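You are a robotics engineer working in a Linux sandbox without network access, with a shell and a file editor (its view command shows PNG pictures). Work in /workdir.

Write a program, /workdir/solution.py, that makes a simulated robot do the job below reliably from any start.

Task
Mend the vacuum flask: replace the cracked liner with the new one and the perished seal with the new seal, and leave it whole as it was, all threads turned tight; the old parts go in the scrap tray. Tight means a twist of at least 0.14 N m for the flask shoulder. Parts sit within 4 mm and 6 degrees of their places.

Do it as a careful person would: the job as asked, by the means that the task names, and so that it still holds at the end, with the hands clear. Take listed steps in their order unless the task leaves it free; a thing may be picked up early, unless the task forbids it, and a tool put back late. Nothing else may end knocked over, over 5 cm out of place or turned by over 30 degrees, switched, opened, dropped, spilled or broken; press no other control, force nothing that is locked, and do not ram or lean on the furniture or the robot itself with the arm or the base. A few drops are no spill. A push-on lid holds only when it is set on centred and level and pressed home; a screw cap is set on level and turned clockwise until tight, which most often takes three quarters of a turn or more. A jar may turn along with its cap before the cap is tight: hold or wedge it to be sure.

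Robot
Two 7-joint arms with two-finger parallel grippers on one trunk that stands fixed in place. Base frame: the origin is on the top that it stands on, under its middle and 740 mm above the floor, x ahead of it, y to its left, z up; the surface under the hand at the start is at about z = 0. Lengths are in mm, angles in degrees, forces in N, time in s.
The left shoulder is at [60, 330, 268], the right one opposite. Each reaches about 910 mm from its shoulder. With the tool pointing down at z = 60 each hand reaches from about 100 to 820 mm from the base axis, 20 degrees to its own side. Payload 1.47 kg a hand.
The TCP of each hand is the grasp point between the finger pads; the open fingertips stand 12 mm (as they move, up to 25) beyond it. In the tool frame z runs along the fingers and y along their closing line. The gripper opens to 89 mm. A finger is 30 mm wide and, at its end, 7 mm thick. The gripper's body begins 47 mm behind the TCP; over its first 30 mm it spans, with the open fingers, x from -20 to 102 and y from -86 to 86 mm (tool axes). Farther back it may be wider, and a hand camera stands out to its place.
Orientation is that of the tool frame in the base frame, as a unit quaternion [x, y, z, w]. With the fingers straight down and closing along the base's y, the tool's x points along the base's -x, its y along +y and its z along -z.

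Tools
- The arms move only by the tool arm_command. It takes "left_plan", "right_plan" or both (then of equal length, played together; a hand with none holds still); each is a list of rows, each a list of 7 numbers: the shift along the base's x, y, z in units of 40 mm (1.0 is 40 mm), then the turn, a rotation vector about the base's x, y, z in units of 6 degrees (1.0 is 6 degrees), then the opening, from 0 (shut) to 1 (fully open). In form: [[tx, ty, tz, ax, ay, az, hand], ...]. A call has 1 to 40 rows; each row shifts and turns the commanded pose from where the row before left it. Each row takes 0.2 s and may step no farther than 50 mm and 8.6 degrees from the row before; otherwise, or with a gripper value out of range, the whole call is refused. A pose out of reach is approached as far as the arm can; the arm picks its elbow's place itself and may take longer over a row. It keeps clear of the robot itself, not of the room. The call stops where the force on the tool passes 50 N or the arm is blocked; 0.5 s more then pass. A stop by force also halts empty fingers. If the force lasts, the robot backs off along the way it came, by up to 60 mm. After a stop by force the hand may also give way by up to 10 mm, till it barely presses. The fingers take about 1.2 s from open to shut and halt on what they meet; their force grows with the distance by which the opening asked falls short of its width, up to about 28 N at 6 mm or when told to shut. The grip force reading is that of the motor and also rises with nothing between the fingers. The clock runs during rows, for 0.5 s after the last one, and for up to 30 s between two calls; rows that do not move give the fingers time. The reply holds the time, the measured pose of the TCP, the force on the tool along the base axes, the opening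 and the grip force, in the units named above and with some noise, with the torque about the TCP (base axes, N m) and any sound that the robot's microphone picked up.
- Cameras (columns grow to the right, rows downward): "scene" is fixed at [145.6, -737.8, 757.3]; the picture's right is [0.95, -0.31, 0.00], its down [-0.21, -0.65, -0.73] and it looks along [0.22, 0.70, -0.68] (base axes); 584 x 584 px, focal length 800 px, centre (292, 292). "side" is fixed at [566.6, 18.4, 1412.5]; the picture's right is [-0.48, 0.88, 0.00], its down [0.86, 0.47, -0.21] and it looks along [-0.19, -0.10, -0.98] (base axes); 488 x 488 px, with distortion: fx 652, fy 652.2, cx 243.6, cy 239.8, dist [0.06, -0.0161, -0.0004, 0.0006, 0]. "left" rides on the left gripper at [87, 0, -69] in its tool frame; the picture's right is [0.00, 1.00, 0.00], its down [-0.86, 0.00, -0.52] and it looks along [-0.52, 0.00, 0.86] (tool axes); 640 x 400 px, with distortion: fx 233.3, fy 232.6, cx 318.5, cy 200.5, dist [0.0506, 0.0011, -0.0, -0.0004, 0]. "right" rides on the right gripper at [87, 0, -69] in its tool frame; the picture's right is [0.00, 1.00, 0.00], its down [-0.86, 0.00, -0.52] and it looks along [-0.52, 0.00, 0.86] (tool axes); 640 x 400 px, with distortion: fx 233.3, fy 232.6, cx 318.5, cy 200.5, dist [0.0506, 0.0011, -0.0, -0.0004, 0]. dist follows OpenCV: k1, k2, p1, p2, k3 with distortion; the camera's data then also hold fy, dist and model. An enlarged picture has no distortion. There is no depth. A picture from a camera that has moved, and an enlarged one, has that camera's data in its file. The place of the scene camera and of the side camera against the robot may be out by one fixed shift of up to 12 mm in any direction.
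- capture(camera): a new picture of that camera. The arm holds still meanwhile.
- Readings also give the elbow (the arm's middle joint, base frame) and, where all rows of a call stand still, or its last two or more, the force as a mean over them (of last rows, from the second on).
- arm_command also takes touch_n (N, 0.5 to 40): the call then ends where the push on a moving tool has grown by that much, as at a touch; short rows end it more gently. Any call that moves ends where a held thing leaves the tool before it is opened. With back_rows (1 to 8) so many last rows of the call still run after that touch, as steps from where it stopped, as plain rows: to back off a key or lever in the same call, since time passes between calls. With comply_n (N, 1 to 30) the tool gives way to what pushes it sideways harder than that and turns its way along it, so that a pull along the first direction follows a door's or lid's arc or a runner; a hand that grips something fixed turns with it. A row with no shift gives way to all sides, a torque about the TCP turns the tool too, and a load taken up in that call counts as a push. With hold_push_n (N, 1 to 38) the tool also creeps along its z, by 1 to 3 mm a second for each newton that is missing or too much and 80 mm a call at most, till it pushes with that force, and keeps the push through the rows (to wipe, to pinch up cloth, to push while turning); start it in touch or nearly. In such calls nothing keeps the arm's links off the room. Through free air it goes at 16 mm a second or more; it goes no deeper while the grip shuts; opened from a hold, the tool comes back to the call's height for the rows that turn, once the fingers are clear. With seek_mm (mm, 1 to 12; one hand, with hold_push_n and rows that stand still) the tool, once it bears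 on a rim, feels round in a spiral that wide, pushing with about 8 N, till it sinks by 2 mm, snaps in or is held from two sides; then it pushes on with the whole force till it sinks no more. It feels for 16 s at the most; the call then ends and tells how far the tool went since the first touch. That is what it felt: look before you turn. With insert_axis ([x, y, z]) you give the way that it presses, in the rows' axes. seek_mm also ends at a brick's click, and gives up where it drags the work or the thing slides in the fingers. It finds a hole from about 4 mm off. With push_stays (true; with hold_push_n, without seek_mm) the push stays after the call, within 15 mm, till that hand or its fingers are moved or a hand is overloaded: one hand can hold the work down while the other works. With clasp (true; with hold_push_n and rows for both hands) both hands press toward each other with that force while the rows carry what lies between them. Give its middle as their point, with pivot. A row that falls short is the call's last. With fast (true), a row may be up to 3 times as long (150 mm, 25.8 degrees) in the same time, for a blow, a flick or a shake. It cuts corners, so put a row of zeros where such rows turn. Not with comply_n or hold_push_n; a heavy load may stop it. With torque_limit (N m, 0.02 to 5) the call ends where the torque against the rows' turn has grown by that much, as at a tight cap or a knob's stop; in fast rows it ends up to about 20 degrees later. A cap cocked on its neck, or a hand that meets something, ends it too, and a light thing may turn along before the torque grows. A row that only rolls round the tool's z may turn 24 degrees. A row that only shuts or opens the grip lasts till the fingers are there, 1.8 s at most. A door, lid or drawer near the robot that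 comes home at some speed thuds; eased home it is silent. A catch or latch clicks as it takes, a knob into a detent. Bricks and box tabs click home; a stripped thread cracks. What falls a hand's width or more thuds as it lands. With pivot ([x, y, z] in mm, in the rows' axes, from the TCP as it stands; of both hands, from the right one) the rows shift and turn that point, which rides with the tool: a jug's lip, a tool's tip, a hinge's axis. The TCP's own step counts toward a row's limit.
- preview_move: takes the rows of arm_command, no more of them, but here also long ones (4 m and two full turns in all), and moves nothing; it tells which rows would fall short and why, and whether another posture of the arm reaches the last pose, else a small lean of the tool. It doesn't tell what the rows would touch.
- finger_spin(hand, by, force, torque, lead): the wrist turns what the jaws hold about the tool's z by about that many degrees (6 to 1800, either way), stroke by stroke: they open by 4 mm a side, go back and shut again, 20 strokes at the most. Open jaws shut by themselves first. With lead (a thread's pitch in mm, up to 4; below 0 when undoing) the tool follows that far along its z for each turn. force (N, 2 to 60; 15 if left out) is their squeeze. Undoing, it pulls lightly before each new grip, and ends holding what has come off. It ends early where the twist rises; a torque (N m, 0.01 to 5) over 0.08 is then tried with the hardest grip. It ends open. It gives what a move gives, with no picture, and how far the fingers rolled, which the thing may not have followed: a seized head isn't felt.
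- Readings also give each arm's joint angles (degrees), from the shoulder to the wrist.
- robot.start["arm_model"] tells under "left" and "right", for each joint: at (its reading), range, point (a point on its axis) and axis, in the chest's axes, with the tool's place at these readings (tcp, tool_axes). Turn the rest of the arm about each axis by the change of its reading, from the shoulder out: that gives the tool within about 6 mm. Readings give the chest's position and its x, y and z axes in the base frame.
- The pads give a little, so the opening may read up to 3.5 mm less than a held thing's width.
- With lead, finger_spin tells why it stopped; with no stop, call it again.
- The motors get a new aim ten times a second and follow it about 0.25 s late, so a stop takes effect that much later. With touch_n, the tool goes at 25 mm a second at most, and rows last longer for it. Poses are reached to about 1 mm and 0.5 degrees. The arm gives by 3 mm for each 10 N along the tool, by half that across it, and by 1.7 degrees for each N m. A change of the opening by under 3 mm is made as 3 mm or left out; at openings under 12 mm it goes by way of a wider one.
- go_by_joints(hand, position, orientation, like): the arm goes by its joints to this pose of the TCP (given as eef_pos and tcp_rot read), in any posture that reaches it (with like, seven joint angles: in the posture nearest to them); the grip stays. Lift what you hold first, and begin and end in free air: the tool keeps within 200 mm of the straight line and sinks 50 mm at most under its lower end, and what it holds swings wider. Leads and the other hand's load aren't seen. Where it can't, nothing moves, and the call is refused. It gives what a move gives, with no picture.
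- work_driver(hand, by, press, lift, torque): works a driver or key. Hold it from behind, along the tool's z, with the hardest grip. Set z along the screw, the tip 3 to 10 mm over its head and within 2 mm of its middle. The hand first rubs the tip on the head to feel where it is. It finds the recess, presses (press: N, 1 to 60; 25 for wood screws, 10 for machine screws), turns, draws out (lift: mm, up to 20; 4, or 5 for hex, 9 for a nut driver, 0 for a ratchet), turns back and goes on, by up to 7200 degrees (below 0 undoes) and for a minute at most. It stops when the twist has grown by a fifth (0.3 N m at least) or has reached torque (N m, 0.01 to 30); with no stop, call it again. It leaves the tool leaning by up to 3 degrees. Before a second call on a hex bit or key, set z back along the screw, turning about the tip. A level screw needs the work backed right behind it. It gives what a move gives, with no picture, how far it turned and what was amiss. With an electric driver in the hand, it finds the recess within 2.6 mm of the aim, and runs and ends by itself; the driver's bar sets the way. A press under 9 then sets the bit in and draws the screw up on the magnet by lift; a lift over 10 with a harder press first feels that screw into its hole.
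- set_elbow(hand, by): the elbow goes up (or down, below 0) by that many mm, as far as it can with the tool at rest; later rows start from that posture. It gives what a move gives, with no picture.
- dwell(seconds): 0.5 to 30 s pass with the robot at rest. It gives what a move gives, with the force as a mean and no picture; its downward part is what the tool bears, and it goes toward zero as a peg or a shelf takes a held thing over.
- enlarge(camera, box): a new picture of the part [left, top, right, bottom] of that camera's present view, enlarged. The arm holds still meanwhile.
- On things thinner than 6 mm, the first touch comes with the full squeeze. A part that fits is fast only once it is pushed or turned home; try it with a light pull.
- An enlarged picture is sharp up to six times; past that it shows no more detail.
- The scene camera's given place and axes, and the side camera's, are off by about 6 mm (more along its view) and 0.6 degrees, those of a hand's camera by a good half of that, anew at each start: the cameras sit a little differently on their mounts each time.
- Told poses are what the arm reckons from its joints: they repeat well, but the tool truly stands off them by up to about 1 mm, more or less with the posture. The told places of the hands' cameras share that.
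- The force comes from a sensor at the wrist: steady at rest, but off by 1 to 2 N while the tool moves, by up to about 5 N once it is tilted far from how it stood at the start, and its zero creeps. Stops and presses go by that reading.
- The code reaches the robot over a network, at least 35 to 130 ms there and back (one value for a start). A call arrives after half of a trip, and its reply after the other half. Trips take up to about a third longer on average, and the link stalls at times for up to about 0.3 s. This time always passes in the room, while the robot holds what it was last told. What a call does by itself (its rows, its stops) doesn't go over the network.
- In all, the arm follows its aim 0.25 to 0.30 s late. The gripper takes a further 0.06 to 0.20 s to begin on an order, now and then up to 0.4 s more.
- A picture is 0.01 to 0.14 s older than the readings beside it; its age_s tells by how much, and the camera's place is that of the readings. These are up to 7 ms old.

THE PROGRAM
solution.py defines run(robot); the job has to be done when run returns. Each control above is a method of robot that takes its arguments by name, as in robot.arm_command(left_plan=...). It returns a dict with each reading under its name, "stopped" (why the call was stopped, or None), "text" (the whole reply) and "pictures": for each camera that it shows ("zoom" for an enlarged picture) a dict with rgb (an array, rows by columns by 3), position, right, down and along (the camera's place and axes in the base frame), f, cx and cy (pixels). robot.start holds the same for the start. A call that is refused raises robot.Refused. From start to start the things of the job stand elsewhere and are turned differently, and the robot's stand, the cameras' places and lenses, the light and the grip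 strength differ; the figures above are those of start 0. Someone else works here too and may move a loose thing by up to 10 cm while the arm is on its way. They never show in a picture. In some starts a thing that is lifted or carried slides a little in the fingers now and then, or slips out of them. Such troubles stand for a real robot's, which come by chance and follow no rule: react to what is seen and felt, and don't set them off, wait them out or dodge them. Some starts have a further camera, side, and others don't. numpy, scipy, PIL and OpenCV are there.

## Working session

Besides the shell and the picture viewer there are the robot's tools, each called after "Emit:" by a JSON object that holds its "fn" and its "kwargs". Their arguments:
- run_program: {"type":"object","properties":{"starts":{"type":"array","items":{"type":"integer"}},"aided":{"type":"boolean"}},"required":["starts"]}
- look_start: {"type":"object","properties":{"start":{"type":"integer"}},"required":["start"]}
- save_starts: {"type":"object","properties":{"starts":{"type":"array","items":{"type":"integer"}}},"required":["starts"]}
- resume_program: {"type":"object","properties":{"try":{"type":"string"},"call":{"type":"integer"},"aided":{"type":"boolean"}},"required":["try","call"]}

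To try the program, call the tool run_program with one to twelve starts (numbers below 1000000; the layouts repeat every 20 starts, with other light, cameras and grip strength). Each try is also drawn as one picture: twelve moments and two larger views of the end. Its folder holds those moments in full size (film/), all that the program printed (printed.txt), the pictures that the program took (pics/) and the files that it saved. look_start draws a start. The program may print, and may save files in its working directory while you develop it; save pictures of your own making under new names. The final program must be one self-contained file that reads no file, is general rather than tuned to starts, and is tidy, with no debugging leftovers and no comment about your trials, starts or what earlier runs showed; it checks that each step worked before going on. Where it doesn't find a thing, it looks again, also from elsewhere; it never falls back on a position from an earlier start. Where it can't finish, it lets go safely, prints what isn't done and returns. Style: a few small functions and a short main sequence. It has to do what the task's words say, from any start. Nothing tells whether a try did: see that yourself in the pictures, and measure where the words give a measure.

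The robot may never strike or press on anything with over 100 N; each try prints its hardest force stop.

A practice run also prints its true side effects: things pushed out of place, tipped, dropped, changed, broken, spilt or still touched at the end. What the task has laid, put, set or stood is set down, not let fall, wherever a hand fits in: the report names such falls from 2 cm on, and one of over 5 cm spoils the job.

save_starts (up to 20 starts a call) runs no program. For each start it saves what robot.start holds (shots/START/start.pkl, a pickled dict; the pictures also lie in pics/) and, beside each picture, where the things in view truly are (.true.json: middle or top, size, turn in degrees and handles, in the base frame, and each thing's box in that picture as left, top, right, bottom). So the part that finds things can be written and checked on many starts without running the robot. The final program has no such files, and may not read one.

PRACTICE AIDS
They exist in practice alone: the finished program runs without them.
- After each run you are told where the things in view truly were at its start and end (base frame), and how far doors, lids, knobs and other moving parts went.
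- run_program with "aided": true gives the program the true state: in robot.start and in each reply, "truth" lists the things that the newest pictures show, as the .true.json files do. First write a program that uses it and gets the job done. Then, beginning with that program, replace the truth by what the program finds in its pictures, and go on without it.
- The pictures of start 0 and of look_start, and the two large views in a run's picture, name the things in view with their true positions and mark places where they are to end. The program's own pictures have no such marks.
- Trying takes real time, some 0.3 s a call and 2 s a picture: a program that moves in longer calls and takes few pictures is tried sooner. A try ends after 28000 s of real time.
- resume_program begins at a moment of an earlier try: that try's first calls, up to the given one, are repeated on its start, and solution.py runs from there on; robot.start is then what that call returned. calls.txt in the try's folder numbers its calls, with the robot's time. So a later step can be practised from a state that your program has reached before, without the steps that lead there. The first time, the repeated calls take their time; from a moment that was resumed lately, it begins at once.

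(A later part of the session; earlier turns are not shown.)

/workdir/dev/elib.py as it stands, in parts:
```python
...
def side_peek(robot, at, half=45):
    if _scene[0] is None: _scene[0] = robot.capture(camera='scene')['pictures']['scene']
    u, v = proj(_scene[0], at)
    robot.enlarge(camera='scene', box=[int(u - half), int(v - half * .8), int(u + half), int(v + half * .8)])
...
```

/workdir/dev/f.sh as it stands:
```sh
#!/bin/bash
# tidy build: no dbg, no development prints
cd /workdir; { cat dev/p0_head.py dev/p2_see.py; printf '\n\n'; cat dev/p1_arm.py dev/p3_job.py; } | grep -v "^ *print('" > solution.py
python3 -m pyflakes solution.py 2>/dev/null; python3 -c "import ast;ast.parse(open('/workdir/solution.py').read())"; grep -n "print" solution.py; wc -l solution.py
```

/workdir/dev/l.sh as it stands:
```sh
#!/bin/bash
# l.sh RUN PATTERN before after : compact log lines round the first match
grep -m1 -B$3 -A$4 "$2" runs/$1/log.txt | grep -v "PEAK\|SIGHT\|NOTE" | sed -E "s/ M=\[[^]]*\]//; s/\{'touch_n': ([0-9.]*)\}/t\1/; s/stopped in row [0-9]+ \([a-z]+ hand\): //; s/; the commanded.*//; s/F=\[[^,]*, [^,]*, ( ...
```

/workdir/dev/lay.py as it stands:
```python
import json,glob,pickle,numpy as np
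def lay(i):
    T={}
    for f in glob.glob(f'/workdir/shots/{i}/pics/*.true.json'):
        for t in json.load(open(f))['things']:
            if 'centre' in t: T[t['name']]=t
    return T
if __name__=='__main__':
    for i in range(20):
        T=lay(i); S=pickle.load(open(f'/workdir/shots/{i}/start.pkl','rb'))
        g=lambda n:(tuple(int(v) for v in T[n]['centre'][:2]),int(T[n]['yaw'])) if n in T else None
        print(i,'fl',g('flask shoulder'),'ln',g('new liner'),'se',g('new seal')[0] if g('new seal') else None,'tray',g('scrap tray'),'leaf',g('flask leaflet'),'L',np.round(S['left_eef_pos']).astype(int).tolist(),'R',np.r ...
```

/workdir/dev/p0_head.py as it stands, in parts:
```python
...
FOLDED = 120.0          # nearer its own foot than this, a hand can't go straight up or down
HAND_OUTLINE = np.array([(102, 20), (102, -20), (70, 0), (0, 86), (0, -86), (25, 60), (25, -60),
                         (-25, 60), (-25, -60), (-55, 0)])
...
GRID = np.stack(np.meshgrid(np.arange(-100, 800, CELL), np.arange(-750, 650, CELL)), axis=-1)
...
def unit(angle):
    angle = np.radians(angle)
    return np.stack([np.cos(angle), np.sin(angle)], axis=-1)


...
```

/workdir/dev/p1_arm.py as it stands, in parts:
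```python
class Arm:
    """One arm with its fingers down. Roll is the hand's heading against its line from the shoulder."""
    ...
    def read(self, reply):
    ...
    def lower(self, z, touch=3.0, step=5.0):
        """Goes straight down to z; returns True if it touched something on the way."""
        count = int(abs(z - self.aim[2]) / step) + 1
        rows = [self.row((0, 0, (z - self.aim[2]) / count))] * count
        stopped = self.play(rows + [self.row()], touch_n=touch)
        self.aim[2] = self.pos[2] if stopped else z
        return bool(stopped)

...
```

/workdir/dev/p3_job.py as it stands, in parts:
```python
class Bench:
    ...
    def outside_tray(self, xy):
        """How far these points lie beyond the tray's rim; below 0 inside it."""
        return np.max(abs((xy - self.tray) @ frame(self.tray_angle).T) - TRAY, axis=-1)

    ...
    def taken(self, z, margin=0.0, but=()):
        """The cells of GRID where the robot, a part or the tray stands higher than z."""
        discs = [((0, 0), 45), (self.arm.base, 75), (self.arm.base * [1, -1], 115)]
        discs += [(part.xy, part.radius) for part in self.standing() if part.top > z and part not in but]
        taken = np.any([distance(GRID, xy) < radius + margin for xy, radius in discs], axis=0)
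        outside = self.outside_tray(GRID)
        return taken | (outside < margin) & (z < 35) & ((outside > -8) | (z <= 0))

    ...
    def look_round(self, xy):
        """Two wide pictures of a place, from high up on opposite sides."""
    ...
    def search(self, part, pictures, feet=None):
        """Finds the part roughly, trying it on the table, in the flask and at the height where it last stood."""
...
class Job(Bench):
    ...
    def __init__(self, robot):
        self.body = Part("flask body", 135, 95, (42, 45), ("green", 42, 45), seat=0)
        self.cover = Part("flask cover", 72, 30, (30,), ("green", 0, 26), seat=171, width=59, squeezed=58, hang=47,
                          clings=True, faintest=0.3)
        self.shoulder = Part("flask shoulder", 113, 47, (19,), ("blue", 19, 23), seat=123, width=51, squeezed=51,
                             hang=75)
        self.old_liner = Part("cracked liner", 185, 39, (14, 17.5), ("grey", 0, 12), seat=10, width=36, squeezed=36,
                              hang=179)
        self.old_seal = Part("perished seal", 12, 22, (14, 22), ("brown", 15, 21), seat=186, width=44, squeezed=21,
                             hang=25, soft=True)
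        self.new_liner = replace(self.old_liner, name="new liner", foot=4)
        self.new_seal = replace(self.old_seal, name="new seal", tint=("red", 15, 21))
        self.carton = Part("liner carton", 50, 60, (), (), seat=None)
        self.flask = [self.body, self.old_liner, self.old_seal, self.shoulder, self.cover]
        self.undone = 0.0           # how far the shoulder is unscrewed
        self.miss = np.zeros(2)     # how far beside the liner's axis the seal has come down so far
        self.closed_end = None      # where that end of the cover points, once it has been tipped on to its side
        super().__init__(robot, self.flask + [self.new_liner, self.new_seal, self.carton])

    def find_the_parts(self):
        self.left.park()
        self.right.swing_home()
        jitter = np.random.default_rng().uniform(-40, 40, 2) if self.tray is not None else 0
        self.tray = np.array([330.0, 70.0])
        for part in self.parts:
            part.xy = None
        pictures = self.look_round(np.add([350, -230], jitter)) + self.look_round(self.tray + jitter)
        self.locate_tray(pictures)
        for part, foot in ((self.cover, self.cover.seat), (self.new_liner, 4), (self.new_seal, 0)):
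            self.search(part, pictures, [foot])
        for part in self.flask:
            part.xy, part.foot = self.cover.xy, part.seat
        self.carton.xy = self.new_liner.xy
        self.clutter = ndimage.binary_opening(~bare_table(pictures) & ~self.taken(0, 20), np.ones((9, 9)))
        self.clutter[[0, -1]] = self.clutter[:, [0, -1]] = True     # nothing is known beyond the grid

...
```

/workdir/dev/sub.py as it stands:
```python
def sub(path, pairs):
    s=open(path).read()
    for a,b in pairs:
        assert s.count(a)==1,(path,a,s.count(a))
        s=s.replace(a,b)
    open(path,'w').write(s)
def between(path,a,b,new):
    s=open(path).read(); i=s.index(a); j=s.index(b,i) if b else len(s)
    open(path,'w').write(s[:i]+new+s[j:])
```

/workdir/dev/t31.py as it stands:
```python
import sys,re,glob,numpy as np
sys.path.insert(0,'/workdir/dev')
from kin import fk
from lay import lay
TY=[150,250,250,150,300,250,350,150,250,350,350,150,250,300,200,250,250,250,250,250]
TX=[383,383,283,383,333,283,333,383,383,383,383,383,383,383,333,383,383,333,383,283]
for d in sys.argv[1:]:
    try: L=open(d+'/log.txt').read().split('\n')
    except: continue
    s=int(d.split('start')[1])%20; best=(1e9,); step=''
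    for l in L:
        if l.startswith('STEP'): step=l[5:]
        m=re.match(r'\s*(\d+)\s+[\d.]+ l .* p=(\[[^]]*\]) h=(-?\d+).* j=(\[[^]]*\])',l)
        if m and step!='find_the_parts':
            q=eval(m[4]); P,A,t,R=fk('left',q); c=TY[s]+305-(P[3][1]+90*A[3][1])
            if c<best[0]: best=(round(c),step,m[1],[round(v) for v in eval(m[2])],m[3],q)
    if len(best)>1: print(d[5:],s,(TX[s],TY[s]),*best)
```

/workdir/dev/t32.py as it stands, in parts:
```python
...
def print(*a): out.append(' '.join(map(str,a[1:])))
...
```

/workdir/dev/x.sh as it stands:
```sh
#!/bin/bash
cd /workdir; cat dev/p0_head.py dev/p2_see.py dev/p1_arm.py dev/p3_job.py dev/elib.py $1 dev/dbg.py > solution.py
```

```bash
cd /workdir; for r in runs/108_*; do echo -n "$r "; grep TIGHT $r/log.txt | tail -1; done; W=170 dev/l.sh 108_start200 "Setback" 12 30; python dev/t31.py runs/108_* | tail -12
```

```text
runs/108_start186    TIGHT -84.55855822616158 0.32 27.73
runs/108_start187    TIGHT 114.0 0.29 26.72
runs/108_start188    TIGHT -77.01118342424832 0.34 27.05
runs/108_start189    TIGHT -77.51466902865153 0.29 27.68
runs/108_start190    TIGHT 110.0 0.3 28.23
runs/108_start191    TIGHT 114.0 0.3 28.43
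runs/108_start192    TIGHT -81.0312172855284 0.26 27.07
runs/108_start193    TIGHT -83.69286237888907 0.25 27.72
runs/108_start194    TIGHT -84.02116674194951 0.27 26.86
runs/108_start195    TIGHT -82.40942012700066 0.35 27.09
runs/108_start196    TIGHT -79.26421151485482 0.32 26.73
runs/108_start200    TIGHT -79.12180507934262 0.3 28.56
UNDERSIDE new seal 1.0
LOCATED new seal [169.4,-246.2] err None cam [0.99,1.99,-0.15,-0.25]
213 r 14  p=[340.1,-199.2,300.2] h=25 F-0.4 w=66.0 g=0.1 j=[-1,-36,20,135,12,80,-12]
214 r 8  p=[340.0,-199.0,300.3] h=25 F-0.13 w=66.0 g=0.0 j=[-3,-8,27,112,2,105,-3]
GAP new seal 22 30.26330604500338 65 138
215 r 7  p=[169.0,-246.4,299.7] h=70 F-0.4 w=66.0 g=0.2 j=[17,-50,25,142,0,110,-40]
216 r 5  p=[169.5,-246.0,200.0] h=70 F-0.3 w=66.0 g=0.0 j=[19,-49,30,157,5,94,-37]
217 r capture straddle:new seal
THERE new seal 1.0 0.82
218 r 36 t3.0 p=[169.5,-245.5,28.5] h=70 F-0.3 w=66.0 g=0.0 j=[10,-19,47,171,6,52,-23]
219 r 3  p=[169.7,-245.5,28.8] h=70 F0.3 w=0.0 g=17.7 j=[10,-19,47,171,6,52,-23]
Setback: the new seal is not in the hand.
220 r 1  p=[169.8,-245.5,28.8] h=70 F-0.38 w=0.0 g=17.7 j=[10,-19,47,171,6,52,-23]
221 r 3  p=[169.9,-245.0,29.4] h=70 F1.63 w=15.5 g=0.0 j=[10,-19,47,171,6,52,-23]
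222 r 12  p=[169.6,-246.1,300.5] h=70 F-0.5 w=16.1 g=0.0 j=[17,-50,25,141,0,110,-41]
223 r 2  p=[169.6,-246.0,300.2] h=70 F-0.5 w=16.1 g=0.0 j=[17,-50,25,141,0,110,-41]
224 r 7  p=[340.5,-200.1,299.3] h=25 F-0.2 w=16.1 g=0.1 j=[-5,-8,28,112,2,105,-3]
225 r 8  p=[339.9,-199.4,300.0] h=25 F-0.25 w=16.1 g=0.0 j=[-4,-37,22,135,13,80,-13]
226 r 2  p=[340.0,-199.4,300.0] h=25 F-0.2 w=16.1 g=0.1 j=[-4,-37,22,135,13,80,-13]
227 r 5  p=[339.6,-200.3,430.4] h=25 F-0.4 w=16.1 g=0.0 j=[-4,-31,19,110,9,100,-11]
228 r go_by_joints  p=[340.0,-200.0,429.9] h=25 F-0.1 w=16.1 g=0.1 j=[25,-29,0,111,0,98,0]
229 r 12  p=[378.5,-211.9,300.0] h=110 F-0.2 w=16.1 g=0.0 j=[41,-28,-17,131,-8,77,-82]
230 r enlarge locate:new liner
231 r 23  p=[323.6,-51.6,300.2] h=-70 F-0.2 w=16.1 g=0.0 j=[16,-21,26,124,9,76,108]
232 r enlarge locate:new liner
LOCATED new liner [351.84,-131.98] err None cam [1.01,1.95,-0.17,-0.22]
GAP new liner 136 0 216 353
233 r 24  p=[351.0,-131.8,299.7] h=120 F-0.4 w=58.3 g=0.1 j=[45,-25,-9,129,-4,76,-82]
234 r 4  p=[351.3,-132.4,224.5] h=120 F-0.2 w=58.3 g=0.0 j=[44,-23,-9,140,-4,63,-82]
235 r 6 t3.0 p=[351.4,-131.7,201.2] h=120 F-0.2 w=58.3 g=0.1 j=[44,-21,-9,142,-4,59,-82]
236 r 3  p=[351.4,-131.8,201.1] h=120 F-0.11 w=35.3 g=17.8 j=[44,-21,-9,142,-4,59,-82]
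237 r enlarge :new liner
238 r 3  p=[351.4,-131.8,201.1] h=120 F-0.17 w=58.0 g=0.0 j=[44,-21,-9,142,-4,59,-82]
239 r enlarge :new liner
GAUGE new liner 120 -0.19 [0.32,0.41]
GAP new liner 114 0 216 353
240 r 5  p=[351.2,-132.4,300.3] h=120 F-0.4 w=58.0 g=0.0 j=[44,-25,-8,129,-4,76,-82]
241 r 12  p=[351.9,-131.3,299.7] h=30 F-0.2 w=58.0 g=0.0 j=[27,-25,6,129,3,76,2]
108_start186 6 (333, 350) 208 scrap_the_seal 80 [350, 296, 430] -80 [13, -32, -4, 112, -2, 99, -71]
108_start188 8 (383, 250) 102 fit_the_liner 189 [340, 200, 430] -25 [26, -29, 0, 110, 0, 98, 0]
108_start189 9 (383, 350) 196 scrap_the_liner 164 [345, 355, 344] -60 [12, -39, -11, 130, -7, 87, -57]
108_start190 10 (383, 350) 215 scrap_the_seal 100 [361, 153, 300] -140 [26, -25, 3, 130, 1, 76, -111]
108_start192 12 (383, 250) 82 scrap_the_liner 183 [336, 259, 365] -77 [23, -37, -6, 127, -4, 90, -58]
108_start193 13 (383, 300) 158 scrap_the_liner 185 [345, 312, 365] -77 [10, -37, -5, 127, -2, 90, -70]
108_start195 15 (383, 250) 88 scrap_the_liner 192 [341, 268, 365] -82 [20, -37, -5, 126, -3, 90, -66]
108_start196 16 (383, 250) 93 scrap_the_liner 180 [341, 264, 365] -82 [19, -36, -4, 126, -2, 90, -66]
```

View /workdir/runs/108_start200/film.png

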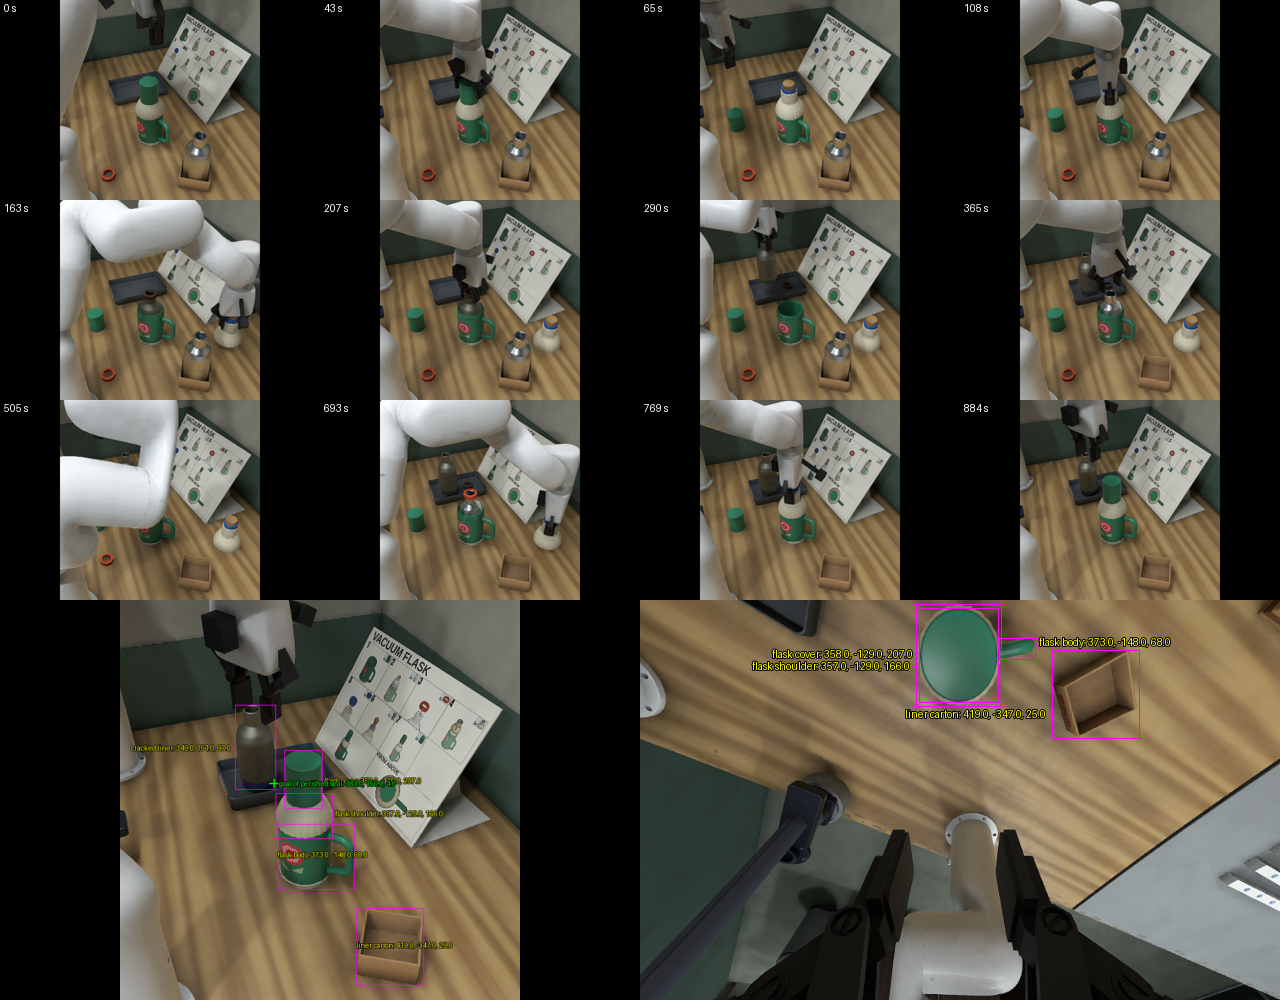

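```bash
cd /workdir; grep "LOCATED new seal" runs/108_start200/log.txt; cat > dev/e36.py <<'E'


def run(robot):
    arm = Arm(robot, 'right'); arm.opening = arm.width; arm.lean = 30
    for z in range(190, 20, -15):
        arm.lower(max(z, 28.5))
        side_peek(robot, [169, -270, 20], 70)
        print('>>', z, arm.pos, arm.push, robot.T['new seal']['centre'])
E
dev/x.sh dev/e36.py; grep -n "GAP new seal" -A7 runs/080_start0/log.txt | head -9 | cut -c1-170
```

```text
   LOCATED new seal [169.4, -246.2] err None cam [0.99, 1.99, -0.15, -0.25]
   LOCATED new seal [176.8, -186.11] err None cam [1.01, 1.95, -0.22, -0.22]
   LOCATED new seal [342.41, -508.88] err None cam [1.0, 1.95, -0.25, -0.2]
   LOCATED new seal [352.15, -131.91] err None cam [1.0, 1.95, -0.24, -0.21]
   LOCATED new seal [352.22, -131.72] err None cam [1.02, 1.97, -0.25, -0.21]
298:   GAP new seal 22 24 65 139
299- 197  401.8 r 2  p=[340.2, -199.7, 300.0] h=25 F=[0.1, 0.1, -0.1] M=[-0.01, 0.01, -0.01] w=66.4 g=0.1 j=[52, -14, -24, 116, -4, 100, 5]
300- 198  403.8 r 7  p=[169.7, -249.8, 299.5] h=70 F=[0.2, 0.5, -0.1] M=[-0.04, 0.05, -0.06] w=66.4 g=0.0 j=[63, -51, -8, 143, -11, 111, -12]
301- 199  405.4 r 5  p=[169.4, -249.3, 200.3] h=70 F=[0.1, 0.2, -0.1] M=[-0.02, 0.03, -0.03] w=66.4 g=0.1 j=[63, -51, -10, 159, -13, 95, -10]
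302- 200 r capture straddle:new seal
303-   THERE new seal 1.0 0.81
304- 201  413.3 r 36 {'touch_n': 3.0} p=[169.1, -248.8, 28.9] h=70 F=[0.0, 0.3, -0.2] M=[-0.04, 0.02, -0.04] w=66.4 g=0.0 j=[61, -23, -16, 176, -20, 50, -7]
305- 202  415.7 r 3  p=[169.6, -248.5, 29.5] h=70 F=[-0.09, 0.0, 2.25] M=[-0.05, -0.02, -0.04] w=20.4 g=28.0 j=[61, -23, -16, 176, -20, 50, -7]
--
```

Emit:
{"fn": "resume_program", "kwargs": {"try": "103_start0", "call": 198, "aided": true}}

```text
start 0: the program ran to its end; ended at 426 s after 25 calls; force stops 0; side effects: none; picture: runs/109_start0/film.png
truly, at the start (base frame, mm): flask body middle [357.0, -154.0, 68.0], turned -68.0 degrees; new liner middle [419.0, -347.0, 96.0], turned -122.0 degrees; new seal middle [169.0, -246.0, 6.0], turned 30.0 degrees; flask cover middle [348.0, -131.0, 207.0], turned -68.0 degrees; flask shoulder middle [348.0, -131.0, 166.0], turned -68.0 degrees; scrap tray top [383.0, 150.0, 4.0], turned 90.0 degrees; scrap tray middle [383.0, 150.0, 18.0], turned -90.0 degrees; flask leaflet middle [637.0, 69.0, 133.0], turned -84.0 degrees; liner carton middle [419.0, -347.0, 25.0], turned -122.0 degrees
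truly, at the end (base frame, mm): flask body middle [371.0, -147.0, 68.0], turned -43.0 degrees; new liner middle [354.0, -128.0, 103.0], turned 168.0 degrees; new seal middle [163.0, -322.0, 6.0], turned 32.0 degrees; pouring ring middle [599.0, -259.0, 88.0], turned 81.0 degrees; cork stopper middle [599.0, -259.0, 84.0], turned 81.0 degrees; flask cover middle [175.0, -14.0, 36.0], turned -78.0 degrees; flask shoulder middle [600.0, -259.0, 43.0], turned 81.0 degrees; cracked liner middle [343.0, 156.0, 97.0], turned -44.0 degrees; perished seal middle [436.0, 156.0, 10.0], turned 75.0 degrees; scrap tray top [383.0, 150.0, 4.0], turned 90.0 degrees; liner carton middle [419.0, -347.0, 25.0], turned -122.0 degrees; scrap tray middle [383.0, 150.0, 18.0], turned -90.0 degrees
>> 190 [ 170.9 -246.   189.5] 0.0 [169.0, -246.0, 6.0]
>> 175 [ 170.9 -245.8  174. ] -0.2 [169.0, -246.0, 6.0]
>> 160 [ 171.  -245.8  159.2] -0.1 [169.0, -246.0, 6.0]
>> 145 [ 171. -246.  144.] -0.1 [169.0, -246.0, 6.0]
>> 130 [ 170.4 -246.2  128.9] -0.2 [169.0, -246.0, 6.0]
>> 115 [ 170.5 -245.7  113.4] -0.1 [169.0, -246.0, 6.0]
>> 100 [ 170.6 -245.6   98.3] -0.1 [169.0, -246.0, 6.0]
>> 85 [ 170.5 -246.1   83.6] -0.2 [169.0, -246.0, 6.0]
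>> 70 [ 170.5 -245.9   67.6] -0.2 [169.0, -246.0, 6.0]
>> 55 [ 170.4 -246.2   53.1] -0.2 [163.0, -322.0, 6.0]
>> 40 [ 170.4 -246.    37.8] -0.2 [163.0, -322.0, 6.0]
>> 25 [ 170.3 -245.7   26.2] 0.0 [163.0, -322.0, 6.0]
```

```bash
cd /workdir; cat > dev/t40.py <<'E'
import glob,re,sys
seen={}
for d in sorted(glob.glob('runs/*_start*')):
    n=int(d.split('/')[1][:3]); s=int(d.split('start')[1])
    if n not in (66,67,69,70,71,72,79,80,82,83,93,103,108,58,55,53): continue
    try: L=open(d+'/log.txt').read().split('\n')
    except: continue
    step='';part=''
    for i,l in enumerate(L):
        if l.startswith('STEP'): step=l[5:]
        m=re.match(r'\s+GAP (\w+ \w+)',l)
        if m: part=m.group(1)
        if 'held thing left' in l and not l.startswith('Setback'):
            p=re.search(r'p=\[([^\]]*)\]',l).group(1)
            end='FAIL' if any(x.startswith('Not done') for x in L) else 'ok'
            print(n,s,step,'|',part,'|',p,end)
E
python dev/t40.py
```

```text
53 10 scrap_the_seal |  | 298.6, 98.4, 204.3 ok
53 10 scrap_the_seal |  | 298.8, 98.1, 213.6 ok
53 10 scrap_the_seal |  | 298.7, 97.9, 222.5 ok
53 14 scrap_the_seal |  | 375.2, -118.5, 197.9 ok
53 14 fit_the_seal |  | 375.8, -116.0, 204.7 ok
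53 18 fit_the_seal |  | 379.1, -154.0, 300.2 FAILTraceback (most recent call last):
  File "/workdir/dev/t40.py", line 14, in <module>
    p=re.search(r'p=\[([^\]]*)\]',l).group(1)
      ^^^^^^^^^^^^^^^^^^^^^^^^^^^^^^^^^^^^
AttributeError: 'NoneType' object has no attribute 'group'
```

```bash
cd /workdir; sed -i "s/if 'held thing left' in l and not l.startswith('Setback'):/if 'held thing left' in l and 'p=[' in l and not (step in ('scrap_the_seal','fit_the_seal') and 190<float(re.search(r'p=\\\\[[^,]*,[^,]*,([^\\\\]]*)',l).group(1))<225):/" dev/t40.py; python dev/t40.py; grep -l "held thing left" runs/08[48]_*/printed.txt
```

```text
53 18 fit_the_seal |  | 379.1, -154.0, 300.2 FAIL
58 22 fit_the_seal |  | 197.1, 75.2, 232.0 FAIL
58 22 fit_the_seal |  | 197.2, 75.0, 231.5 FAIL
58 39 put_the_cover_on |  | 549.8, -188.1, 295.6 FAIL
66 41 fit_the_liner |  | 426.7, -296.6, 306.9 ok
66 41 put_the_cover_on |  | 493.8, -135.8, 278.7 ok
66 44 fit_the_seal |  | 379.4, -245.8, 299.7 ok
66 47 unscrew_the_shoulder |  | 250.0, -35.2, 302.6 ok
67 66 unscrew_the_shoulder |  | 392.1, -2.2, 303.0 FAIL
71 102 trial 0.7 | new seal | 202.4, 73.5, 197.0 ok
71 102 trial 0.7 | new seal | 201.6, 72.0, 197.4 ok
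71 102 trial 0.7 | new seal | 201.6, 71.8, 221.9 ok
71 102 trial 0.7 | new seal | 201.6, 71.6, 197.1 ok
71 102 trial 0.7 | new seal | 201.7, 71.9, 221.1 ok
71 102 trial 1.3 | new seal | 201.5, 67.2, 198.2 ok
71 102 trial 1.3 | new seal | 201.3, 67.1, 205.3 ok
71 111 trial 1.3 | new seal | 375.4, -341.1, 300.4 ok
71 111 trial 1.3 | new seal | 384.4, -199.8, 196.7 ok
71 111 trial 1.3 | new seal | 384.6, -200.1, 205.6 ok
71 56 trial 1.3 | new seal | 311.8, -34.8, 197.1 ok
71 56 trial 0.7 | new seal | 310.2, -34.5, 197.4 ok
71 56 trial 1.3 | new seal | 308.7, -35.7, 206.3 ok
71 66 take_the_cover_off | flask cover | 444.7, 9.7, 145.1 FAIL
71 79 trial 0.7 | new seal | 374.0, -78.6, 197.5 ok
71 79 trial 0.7 | new seal | 373.9, -78.9, 206.1 ok
71 79 trial 0.7 | new seal | 374.3, -78.6, 214.6 ok
71 79 trial 1.3 | new seal | 370.3, -76.2, 215.9 ok
79 18 screw_the_shoulder_on | flask shoulder | 532.2, -379.6, 195.6 ok
79 2 fit_the_seal | new seal | 455.0, -352.6, 300.3 ok
79 2 fit_the_seal | new seal | 318.4, -119.4, 100.5 ok
79 7 fit_the_seal | new seal | 345.3, -227.0, 300.7 FAIL
80 10 scrap_the_liner | cracked liner | 298.3, 97.8, 326.6 FAIL
82 132 put_the_cover_on | flask cover | 181.0, 53.1, 187.7 ok
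83 136 fit_the_seal | new seal | 314.6, -28.6, 232.0 ok
93 180 fit_the_seal | new seal | 320.4, -469.3, 300.7 FAIL
93 181 put_the_cover_on | flask cover | 430.7, -117.8, 317.3 FAIL
103 13 fit_the_seal | new seal | 386.9, -318.1, 299.6 ok
103 13 fit_the_seal | new seal | 419.9, -364.3, 39.4 ok
103 7 spoil | new seal | 326.3, -410.4, 299.3 ok
108 189 put_the_cover_on | flask cover | 225.5, 74.8, 283.9 ok
runs/084_start151/printed.txt
runs/084_start154/printed.txt
runs/088_start169/printed.txt
runs/088_start171/printed.txt
```

```bash
cd /workdir; python3 - <<'E'
import sys; sys.path.insert(0,'dev')
from sub import sub
sub('dev/p3_job.py',[
("""        jitter = np.random.default_rng().uniform(-40, 40, 2) if self.tray is not None else 0
        self.tray = np.array([330.0, 70.0])
        for part in self.parts:
            part.xy = None
        pictures = self.look_round(np.add([350, -230], jitter)) + self.look_round(self.tray + jitter)
""","""        aside = 45 * unit(140 * self.surveys) * (self.surveys > 0)     # each further survey looks from elsewhere
        self.surveys += 1
        for part in self.parts:
            part.xy = None
        pictures = [picture for view in VIEWS for picture in self.look_round(view + aside)]
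"""),
("""        self.undone = 0.0           # how far""","""        self.surveys = 0            # how often the table has been looked over
        self.undone = 0.0           # how far"""),
("""        outside = self.outside_tray(GRID)
        return taken |""","""        outside = np.inf if self.tray is None else self.outside_tray(GRID)
        return taken |"""),
])
sub('dev/p0_head.py',[("HAND_OUTLINE = np","VIEWS = np.array([(350, -230), (330, 70)])     # from above these, wide pictures take in the whole table\nHAND_OUTLINE = np")])
E
dev/f.sh; awk 'length>120{print FILENAME": "FNR": "length}' solution.py; sed -n 1,45p solution.py; grep -n "def locate_tray" -A4 solution.py; python3 -c "import pyflakes; print(pyflakes.__version__)"; python3 -m pycodestyle --max-line-length=120 solution.py 2>&1 | head
```

```text
1219:            print(f"Setback: {trouble}.")
1231:            print(f"Not done: {left}. Reason: {setback}.")
1233 solution.py
"""Mend the vacuum flask: new liner, new seal, old parts into the scrap tray.

Every part is round and stands upright. Wide pictures from a hand's camera find it, and two looks
straight down on it measure its axis. Lengths are in mm, angles in degrees, forces in N, twists in N m.
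"""
from collections import namedtuple
from contextlib import suppress
from dataclasses import dataclass, replace

import cv2
import numpy as np
from scipy import ndimage
from scipy.optimize import brute, least_squares
from scipy.signal import fftconvolve
from scipy.spatial.transform import Rotation

OPEN = 88.8             # the gripper's full opening
TIP = 24.5              # how far nearly shut fingers reach beyond the TCP
MAX_ROLL = 130.0        # how far the hand may turn from facing away from its shoulder
CLEAR_Z = 300.0         # empty fingers pass over everything on the table at this height
HOME_Z = 430.0          # the arms change their posture and take wide pictures at this height
FOLDED = 120.0          # nearer its own foot than this, a hand can't go straight up or down
VIEWS = np.array([(350, -230), (330, 70)])     # from above these, wide pictures take in the whole table
HAND_OUTLINE = np.array([(102, 20), (102, -20), (70, 0), (0, 86), (0, -86), (25, 60), (25, -60),
                         (-25, 60), (-25, -60), (-55, 0)])
FINGER_CORNERS = np.array([(12, 1), (12, -1), (-12, 1), (-12, -1)])
TRAY = (115.0, 75.0)    # half its length and half its width
LIP = 195.0             # height of the lip of a liner that stands in the flask
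PITCH = 3.0             # of the shoulder's thread
THREAD = 730.0          # the turn from where it takes to where it is tight
TIGHT = 0.24            # the twist to which the shoulder is screwed
COCKED = 0.7            # a seal whose hole is seen so far off its middle is tilted by about 9 degrees
STEEP = 1.7             # and at this, it has slipped off the lip on one side
SPRING = 0.35           # how far ahead a squeezed seal ends up as it springs round
TRIES = 12              # for each step
WOOD = np.array([152.0, 114.5, 78.0])   # the table's colour in a balanced picture
CELL = 5.0
GRID = np.stack(np.meshgrid(np.arange(-100, 800, CELL), np.arange(-750, 650, CELL)), axis=-1)

Sighting = namedtuple("Sighting", "xy sway cant upturned")
Stance = namedtuple("Stance", "gap xy roll")


class Setback(Exception):
    """Something did not go as it should; the step has to begin again."""
722:    def locate_tray(self, pictures=None):
723-        self.tray, angle = find_tray(pictures or self.look_round(self.tray), None if pictures else self.tray)
724-        self.tray_angle += wrap(2 * (angle - self.tray_angle)) / 2
725-
726-    def confirm(self, part):
python3.13: No module named pycodestyleTraceback (most recent call last):
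  File "<string>", line 1, in <module>
    import pyflakes; print(pyflakes.__version__)
    ^^^^^^^^^^^^^^^
ModuleNotFoundError: No module named 'pyflakes'
```

```bash
cd /workdir; sed -i 's/^VIEWS = np.array(\[(350, -230), (330, 70)\])     # from above these, wide pictures take in the whole table/VIEWS = np.array([(350, -230), (330, 70)])     # wide pictures from above these take in the whole table/' dev/p0_head.py; dev/f.sh; python3 - <<'E'
import ast,re,collections
s=open('/workdir/solution.py').read(); t=ast.parse(s)
names=set()
for n in ast.walk(t):
    if isinstance(n,(ast.FunctionDef,ast.ClassDef)): names.add(n.name)
    if isinstance(n,ast.Name) and isinstance(n.ctx,ast.Store): names.add(n.id)
    if isinstance(n,ast.Attribute) and isinstance(n.ctx,ast.Store): names.add(n.attr)
    if isinstance(n,ast.alias): names.add(n.asname or n.name)
print([n for n in names if len(re.findall(r'\b'+n+r'\b',s))<2])
for f in ast.walk(t):
    if isinstance(f,ast.FunctionDef):
        st={n.id for n in ast.walk(f) if isinstance(n,ast.Name) and isinstance(n.ctx,ast.Store)}|{a.arg for a in f.args.args}
        ld={n.id for n in ast.walk(f) if isinstance(n,ast.Name) and isinstance(n.ctx,ast.Load)}
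        if st-ld-{'_','self'}: print(f.name,st-ld)
print(sorted(((f.end_lineno-f.lineno+1,f.name) for f in ast.walk(t) if isinstance(f,ast.FunctionDef)),reverse=True)[:8])
E
cp solution.py dev/final_v7.py
```

```text
1219:            print(f"Setback: {trouble}.")
1231:            print(f"Not done: {left}. Reason: {setback}.")
1233 solution.py
['run']
[(23, 'unscrew_the_shoulder'), (22, 'stances'), (21, 'straddle'), (20, 'locate'), (19, '__init__'), (18, 'free_hand'), (17, 'search'), (17, 'screw_the_shoulder_on')]
```

Emit:
{"fn": "run_program", "kwargs": {"starts": [197,198,199,201,202,203,204,205,206,207,208,209]}}

```text
start 197: the program ran to its end; ended at 1034 s after 576 calls; force stops 0; side effects: none; picture: runs/110_start197/film.png
truly, at the start (base frame, mm): flask body middle [274.0, 14.0, 68.0], turned -154.0 degrees; new liner middle [439.0, -234.0, 96.0], turned -73.0 degrees; new seal middle [230.0, -160.0, 6.0], turned 77.0 degrees; flask cover middle [297.0, 25.0, 207.0], turned -154.0 degrees; flask shoulder middle [297.0, 25.0, 166.0], turned -154.0 degrees; scrap tray top [333.0, 250.0, 4.0], turned 90.0 degrees; scrap tray middle [333.0, 250.0, 18.0], turned -90.0 degrees; flask leaflet middle [574.0, 108.0, 133.0], turned -92.0 degrees
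truly, at the end (base frame, mm): flask body middle [286.0, 21.0, 68.0], turned -141.0 degrees; new liner middle [307.0, 37.0, 103.0], turned 68.0 degrees; new seal middle [306.0, 37.0, 192.0], turned -173.0 degrees; flask cover middle [305.0, 38.0, 207.0], turned 106.0 degrees; flask shoulder middle [306.0, 37.0, 166.0], turned -5.0 degrees; cracked liner middle [295.0, 254.0, 97.0], turned -134.0 degrees; perished seal middle [385.0, 254.0, 10.0], turned -145.0 degrees; scrap tray top [333.0, 250.0, 4.0], turned 90.0 degrees
Setback: the new seal does not sit level.
Setback: the flask cover has been moved.

start 198: the program ran to its end; ended at 758 s after 394 calls; force stops 0; side effects: none; picture: runs/110_start198/film.png
truly, at the start (base frame, mm): flask body middle [360.0, -105.0, 68.0], turned -89.0 degrees; new liner middle [510.0, -203.0, 96.0], turned -65.0 degrees; new seal middle [415.0, -320.0, 6.0], turned -124.0 degrees; flask cover middle [359.0, -79.0, 207.0], turned -89.0 degrees; flask shoulder middle [359.0, -79.0, 166.0], turned -89.0 degrees; scrap tray top [383.0, 250.0, 4.0], turned 90.0 degrees; flask leaflet middle [644.0, 113.0, 133.0], turned -99.0 degrees; scrap tray middle [383.0, 250.0, 18.0], turned -90.0 degrees
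truly, at the end (base frame, mm): flask body middle [374.0, -97.0, 68.0], turned -70.0 degrees; new liner middle [366.0, -74.0, 103.0], turned -148.0 degrees; new seal middle [365.0, -73.0, 192.0], turned -118.0 degrees; flask cover middle [365.0, -72.0, 207.0], turned 89.0 degrees; flask shoulder middle [365.0, -73.0, 166.0], turned -12.0 degrees; cracked liner middle [346.0, 255.0, 97.0], turned -68.0 degrees; perished seal middle [436.0, 254.0, 10.0], turned -65.0 degrees; scrap tray top [383.0, 250.0, 4.0], turned 90.0 degrees; liner carton middle [510.0, -203.0, 25.0], turned -65.0 degrees

start 199: the program ran to its end; ended at 887 s after 477 calls; force stops 0; side effects: none; picture: runs/110_start199/film.png
truly, at the start (base frame, mm): flask body middle [374.0, -107.0, 68.0], turned -85.0 degrees; new liner middle [275.0, -258.0, 96.0], turned -90.0 degrees; new seal middle [256.0, 4.0, 6.0], turned -4.0 degrees; flask cover middle [372.0, -82.0, 207.0], turned -85.0 degrees; flask shoulder middle [372.0, -82.0, 166.0], turned -85.0 degrees; scrap tray top [283.0, 250.0, 4.0], turned 90.0 degrees; liner carton middle [275.0, -258.0, 25.0], turned -90.0 degrees; flask leaflet middle [530.0, 234.0, 133.0], turned -92.0 degrees; scrap tray middle [283.0, 250.0, 18.0], turned -90.0 degrees
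truly, at the end (base frame, mm): flask body middle [384.0, -109.0, 68.0], turned -77.0 degrees; new liner middle [378.0, -85.0, 103.0], turned -175.0 degrees; new seal middle [378.0, -85.0, 192.0], turned -104.0 degrees; flask cover middle [378.0, -84.0, 207.0], turned 26.0 degrees; flask shoulder middle [378.0, -84.0, 166.0], turned 42.0 degrees; cracked liner middle [244.0, 256.0, 97.0], turned -71.0 degrees; perished seal middle [335.0, 255.0, 10.0], turned -55.0 degrees; scrap tray top [283.0, 250.0, 4.0], turned 90.0 degrees; liner carton middle [275.0, -258.0, 25.0], turned -90.0 degrees

start 201: the program ran to its end; ended at 814 s after 442 calls; force stops 0; side effects: none; picture: runs/110_start201/film.png
truly, at the start (base frame, mm): flask body middle [233.0, -90.0, 68.0], turned -86.0 degrees; new liner middle [427.0, -298.0, 96.0], turned -123.0 degrees; new seal middle [451.0, -11.0, 6.0], turned 118.0 degrees; flask cover middle [231.0, -65.0, 207.0], turned -86.0 degrees; flask shoulder middle [231.0, -65.0, 166.0], turned -86.0 degrees; scrap tray top [383.0, 250.0, 4.0], turned 90.0 degrees; scrap tray middle [383.0, 250.0, 18.0], turned -90.0 degrees; liner carton middle [427.0, -298.0, 25.0], turned -123.0 degrees; flask leaflet middle [642.0, 250.0, 133.0], turned -98.0 degrees
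truly, at the end (base frame, mm): flask body middle [237.0, -81.0, 68.0], turned -78.0 degrees; new liner middle [233.0, -55.0, 103.0], turned 23.0 degrees; new seal middle [233.0, -56.0, 192.0], turned 88.0 degrees; pouring ring middle [232.0, -56.0, 211.0], turned 79.0 degrees; cork stopper middle [234.0, -56.0, 207.0], turned 97.0 degrees; flask cover middle [232.0, -55.0, 207.0], turned 55.0 degrees; flask shoulder middle [232.0, -56.0, 166.0], turned 79.0 degrees; cracked liner middle [345.0, 251.0, 97.0], turned -64.0 degrees; perished seal middle [435.0, 255.0, 10.0], turned -25.0 degrees; scrap tray top [383.0, 250.0, 4.0], turned 90.0 degrees

start 202: the program ran to its end; ended at 920 s after 501 calls; force stops 0; side effects: none; picture: runs/110_start202/film.png
truly, at the start (base frame, mm): flask body middle [181.0, 50.0, 68.0], turned -130.0 degrees; new liner middle [327.0, -299.0, 96.0], turned -99.0 degrees; new seal middle [323.0, 84.0, 6.0], turned 155.0 degrees; flask cover middle [198.0, 70.0, 207.0], turned -130.0 degrees; flask shoulder middle [198.0, 70.0, 166.0], turned -130.0 degrees; scrap tray top [283.0, 250.0, 4.0], turned 90.0 degrees; flask leaflet middle [518.0, 139.0, 133.0], turned -91.0 degrees; scrap tray middle [283.0, 250.0, 18.0], turned -90.0 degrees
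truly, at the end (base frame, mm): flask body middle [187.0, 58.0, 68.0], turned -121.0 degrees; new liner middle [199.0, 79.0, 103.0], turned -147.0 degrees; new seal middle [199.0, 79.0, 192.0], turned 162.0 degrees; pouring ring middle [200.0, 80.0, 211.0], turned -145.0 degrees; cork stopper middle [199.0, 79.0, 207.0], turned -127.0 degrees; flask cover middle [200.0, 79.0, 207.0], turned 142.0 degrees; flask shoulder middle [200.0, 79.0, 166.0], turned -145.0 degrees; cracked liner middle [246.0, 256.0, 97.0], turned -113.0 degrees; perished seal middle [336.0, 256.0, 10.0], turned 176.0 degrees; scrap tray top [283.0, 250.0, 4.0], turned 90.0 degrees

start 203: the program ran to its end; ended at 734 s after 361 calls; force stops 0; side effects: none; picture: runs/110_start203/film.png
truly, at the start (base frame, mm): flask body middle [324.0, -156.0, 68.0], turned -90.0 degrees; new liner middle [389.0, -311.0, 96.0], turned -119.0 degrees; new seal middle [534.0, -229.0, 6.0], turned 177.0 degrees; flask cover middle [324.0, -131.0, 207.0], turned -90.0 degrees; flask shoulder middle [324.0, -131.0, 166.0], turned -90.0 degrees; scrap tray top [383.0, 150.0, 4.0], turned 90.0 degrees; liner carton middle [389.0, -311.0, 25.0], turned -119.0 degrees; flask leaflet middle [630.0, 102.0, 133.0], turned -94.0 degrees; scrap tray middle [383.0, 150.0, 18.0], turned -90.0 degrees
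truly, at the end (base frame, mm): flask body middle [334.0, -147.0, 68.0], turned -72.0 degrees; new liner middle [326.0, -123.0, 103.0], turned 22.0 degrees; new seal middle [326.0, -124.0, 192.0], turned 142.0 degrees; flask cover middle [327.0, -123.0, 207.0], turned 73.0 degrees; flask shoulder middle [326.0, -123.0, 166.0], turned 89.0 degrees; cracked liner middle [340.0, 151.0, 97.0], turned -68.0 degrees; perished seal middle [430.0, 160.0, 10.0], turned -73.0 degrees; scrap tray top [383.0, 150.0, 4.0], turned 90.0 degrees; liner carton middle [389.0, -311.0, 25.0], turned -119.0 degrees

start 204: the program ran to its end; ended at 980 s after 511 calls; force stops 0; side effects: none; picture: runs/110_start204/film.png
truly, at the start (base frame, mm): flask body middle [282.0, 94.0, 68.0], turned -149.0 degrees; new liner middle [475.0, -156.0, 96.0], turned -82.0 degrees; new seal middle [188.0, -211.0, 6.0], turned -66.0 degrees; flask cover middle [304.0, 108.0, 207.0], turned -149.0 degrees; flask shoulder middle [304.0, 108.0, 166.0], turned -149.0 degrees; scrap tray top [333.0, 300.0, 4.0], turned 90.0 degrees; flask leaflet middle [587.0, 203.0, 133.0], turned -93.0 degrees
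truly, at the end (base frame, mm): flask body middle [286.0, 99.0, 68.0], turned -138.0 degrees; new liner middle [305.0, 117.0, 103.0], turned 47.0 degrees; new seal middle [305.0, 117.0, 192.0], turned -86.0 degrees; pouring ring middle [305.0, 116.0, 211.0], turned -124.0 degrees; cork stopper middle [305.0, 117.0, 207.0], turned -123.0 degrees; flask cover middle [305.0, 117.0, 207.0], turned -49.0 degrees; flask shoulder middle [305.0, 116.0, 166.0], turned -124.0 degrees; cracked liner middle [292.0, 299.0, 97.0], turned -128.0 degrees; perished seal middle [385.0, 305.0, 10.0], turned -148.0 degrees; scrap tray top [333.0, 300.0, 4.0], turned 90.0 degrees
Setback: the new seal is not in the hand.

start 205: the program ran to its end; ended at 869 s after 492 calls; force stops 0; side effects: none; picture: runs/110_start205/film.png
truly, at the start (base frame, mm): flask body middle [118.0, -40.0, 68.0], turned -96.0 degrees; new liner middle [255.0, -245.0, 96.0], turned -117.0 degrees; new seal middle [370.0, -31.0, 6.0], turned -67.0 degrees; flask cover middle [121.0, -15.0, 207.0], turned -96.0 degrees; flask shoulder middle [121.0, -15.0, 166.0], turned -96.0 degrees; scrap tray top [283.0, 250.0, 4.0], turned 90.0 degrees; flask leaflet middle [543.0, 111.0, 133.0], turned -95.0 degrees; liner carton middle [255.0, -245.0, 25.0], turned -117.0 degrees
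truly, at the end (base frame, mm): flask body middle [122.0, -38.0, 68.0], turned -95.0 degrees; new liner middle [124.0, -12.0, 103.0], turned 169.0 degrees; new seal middle [124.0, -12.0, 192.0], turned 179.0 degrees; pouring ring middle [124.0, -12.0, 211.0], turned -12.0 degrees; cork stopper middle [125.0, -12.0, 207.0], turned 2.0 degrees; flask cover middle [125.0, -13.0, 207.0], turned -126.0 degrees; flask shoulder middle [124.0, -12.0, 166.0], turned -12.0 degrees; cracked liner middle [243.0, 255.0, 97.0], turned -82.0 degrees; perished seal middle [335.0, 256.0, 10.0], turned -104.0 degrees; scrap tray top [283.0, 250.0, 4.0], turned 90.0 degrees; liner carton middle [255.0, -245.0, 25.0], turned -117.0 degrees

start 206: the program ran to its end; ended at 772 s after 401 calls; force stops 0; side effects: none; picture: runs/110_start206/film.png
truly, at the start (base frame, mm): flask body middle [232.0, 93.0, 68.0], turned -106.0 degrees; new liner middle [332.0, -186.0, 96.0], turned -92.0 degrees; new seal middle [325.0, -58.0, 6.0], turned 18.0 degrees; flask cover middle [239.0, 117.0, 207.0], turned -106.0 degrees; flask shoulder middle [239.0, 117.0, 166.0], turned -106.0 degrees; scrap tray top [333.0, 350.0, 4.0], turned 90.0 degrees; scrap tray middle [333.0, 350.0, 18.0], turned -90.0 degrees; flask leaflet middle [598.0, 313.0, 133.0], turned -98.0 degrees
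truly, at the end (base frame, mm): flask body middle [233.0, 97.0, 68.0], turned -107.0 degrees; new liner middle [240.0, 120.0, 103.0], turned -143.0 degrees; new seal middle [240.0, 120.0, 192.0], turned 99.0 degrees; pouring ring middle [240.0, 121.0, 211.0], turned 45.0 degrees; cork stopper middle [240.0, 121.0, 207.0], turned 55.0 degrees; flask cover middle [240.0, 121.0, 207.0], turned 84.0 degrees; flask shoulder middle [240.0, 121.0, 166.0], turned 44.0 degrees; cracked liner middle [295.0, 357.0, 97.0], turned -95.0 degrees; perished seal middle [386.0, 355.0, 10.0], turned -115.0 degrees; scrap tray top [333.0, 350.0, 4.0], turned 90.0 degrees; liner carton middle [332.0, -186.0, 25.0], turned -92.0 degrees

start 207: the program ran to its end; ended at 769 s after 397 calls; force stops 0; side effects: none; picture: runs/110_start207/film.png
truly, at the start (base frame, mm): flask body middle [258.0, -64.0, 68.0], turned -69.0 degrees; new liner middle [497.0, -381.0, 96.0], turned -103.0 degrees; new seal middle [424.0, -229.0, 6.0], turned 75.0 degrees; flask cover middle [249.0, -40.0, 207.0], turned -69.0 degrees; flask shoulder middle [249.0, -40.0, 166.0], turned -69.0 degrees; scrap tray top [383.0, 150.0, 4.0], turned 90.0 degrees; scrap tray middle [383.0, 150.0, 18.0], turned -90.0 degrees; flask leaflet middle [634.0, -16.0, 133.0], turned -83.0 degrees
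truly, at the end (base frame, mm): flask body middle [266.0, -58.0, 68.0], turned -62.0 degrees; new liner middle [255.0, -36.0, 103.0], turned 107.0 degrees; new seal middle [255.0, -36.0, 192.0], turned 92.0 degrees; flask cover middle [254.0, -34.0, 207.0], turned 33.0 degrees; flask shoulder middle [255.0, -35.0, 166.0], turned 102.0 degrees; cracked liner middle [346.0, 152.0, 97.0], turned -50.0 degrees; scrap tray top [383.0, 150.0, 4.0], turned 90.0 degrees

start 208: the program ran to its end; ended at 760 s after 393 calls; force stops 0; side effects: none; picture: runs/110_start208/film.png
truly, at the start (base frame, mm): flask body middle [356.0, 4.0, 68.0], turned -145.0 degrees; new liner middle [368.0, -280.0, 96.0], turned -68.0 degrees; new seal middle [426.0, -170.0, 6.0], turned -54.0 degrees; flask cover middle [377.0, 18.0, 207.0], turned -145.0 degrees; flask shoulder middle [377.0, 18.0, 166.0], turned -145.0 degrees; scrap tray top [383.0, 250.0, 4.0], turned 90.0 degrees; scrap tray middle [383.0, 250.0, 18.0], turned -90.0 degrees
truly, at the end (base frame, mm): flask body middle [364.0, 6.0, 68.0], turned -131.0 degrees; new liner middle [382.0, 25.0, 103.0], turned -133.0 degrees; new seal middle [381.0, 25.0, 192.0], turned -154.0 degrees; flask cover middle [381.0, 25.0, 207.0], turned -47.0 degrees; flask shoulder middle [381.0, 25.0, 166.0], turned -150.0 degrees; cracked liner middle [341.0, 250.0, 97.0], turned -125.0 degrees; perished seal middle [430.0, 254.0, 10.0], turned 147.0 degrees; scrap tray top [383.0, 250.0, 4.0], turned 90.0 degrees; liner carton middle [368.0, -280.0, 25.0], turned -68.0 degrees; flask leaflet middle [642.0, 92.0, 133.0], turned -89.0 degrees

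start 209: the program ran to its end; ended at 784 s after 388 calls; force stops 0; side effects: none; picture: runs/110_start209/film.png
truly, at the start (base frame, mm): flask body middle [431.0, 71.0, 68.0], turned -90.0 degrees; new liner middle [518.0, -179.0, 96.0], turned -114.0 degrees; new seal middle [406.0, -49.0, 6.0], turned 46.0 degrees; flask cover middle [431.0, 96.0, 207.0], turned -90.0 degrees; flask shoulder middle [431.0, 96.0, 166.0], turned -90.0 degrees; scrap tray top [383.0, 350.0, 4.0], turned 90.0 degrees; scrap tray middle [383.0, 350.0, 18.0], turned -90.0 degrees; liner carton middle [518.0, -179.0, 25.0], turned -114.0 degrees; flask leaflet middle [632.0, 181.0, 133.0], turned -90.0 degrees
truly, at the end (base frame, mm): flask body middle [439.0, 78.0, 68.0], turned -88.0 degrees; new liner middle [439.0, 103.0, 103.0], turned 18.0 degrees; new seal middle [439.0, 103.0, 192.0], turned 141.0 degrees; pouring ring middle [438.0, 104.0, 211.0], turned -20.0 degrees; cork stopper middle [440.0, 104.0, 207.0], turned -2.0 degrees; flask cover middle [439.0, 104.0, 207.0], turned 0.0 degrees; flask shoulder middle [438.0, 104.0, 166.0], turned -21.0 degrees; cracked liner middle [348.0, 351.0, 97.0], turned -50.0 degrees; perished seal middle [435.0, 363.0, 10.0], turned 179.0 degrees; scrap tray top [383.0, 350.0, 4.0], turned 90.0 degrees; flask leaflet middle [632.0, 181.0, 133.0], turned -90.0 degrees; liner carton middle [518.0, -179.0, 25.0], turned -114.0 degrees
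```

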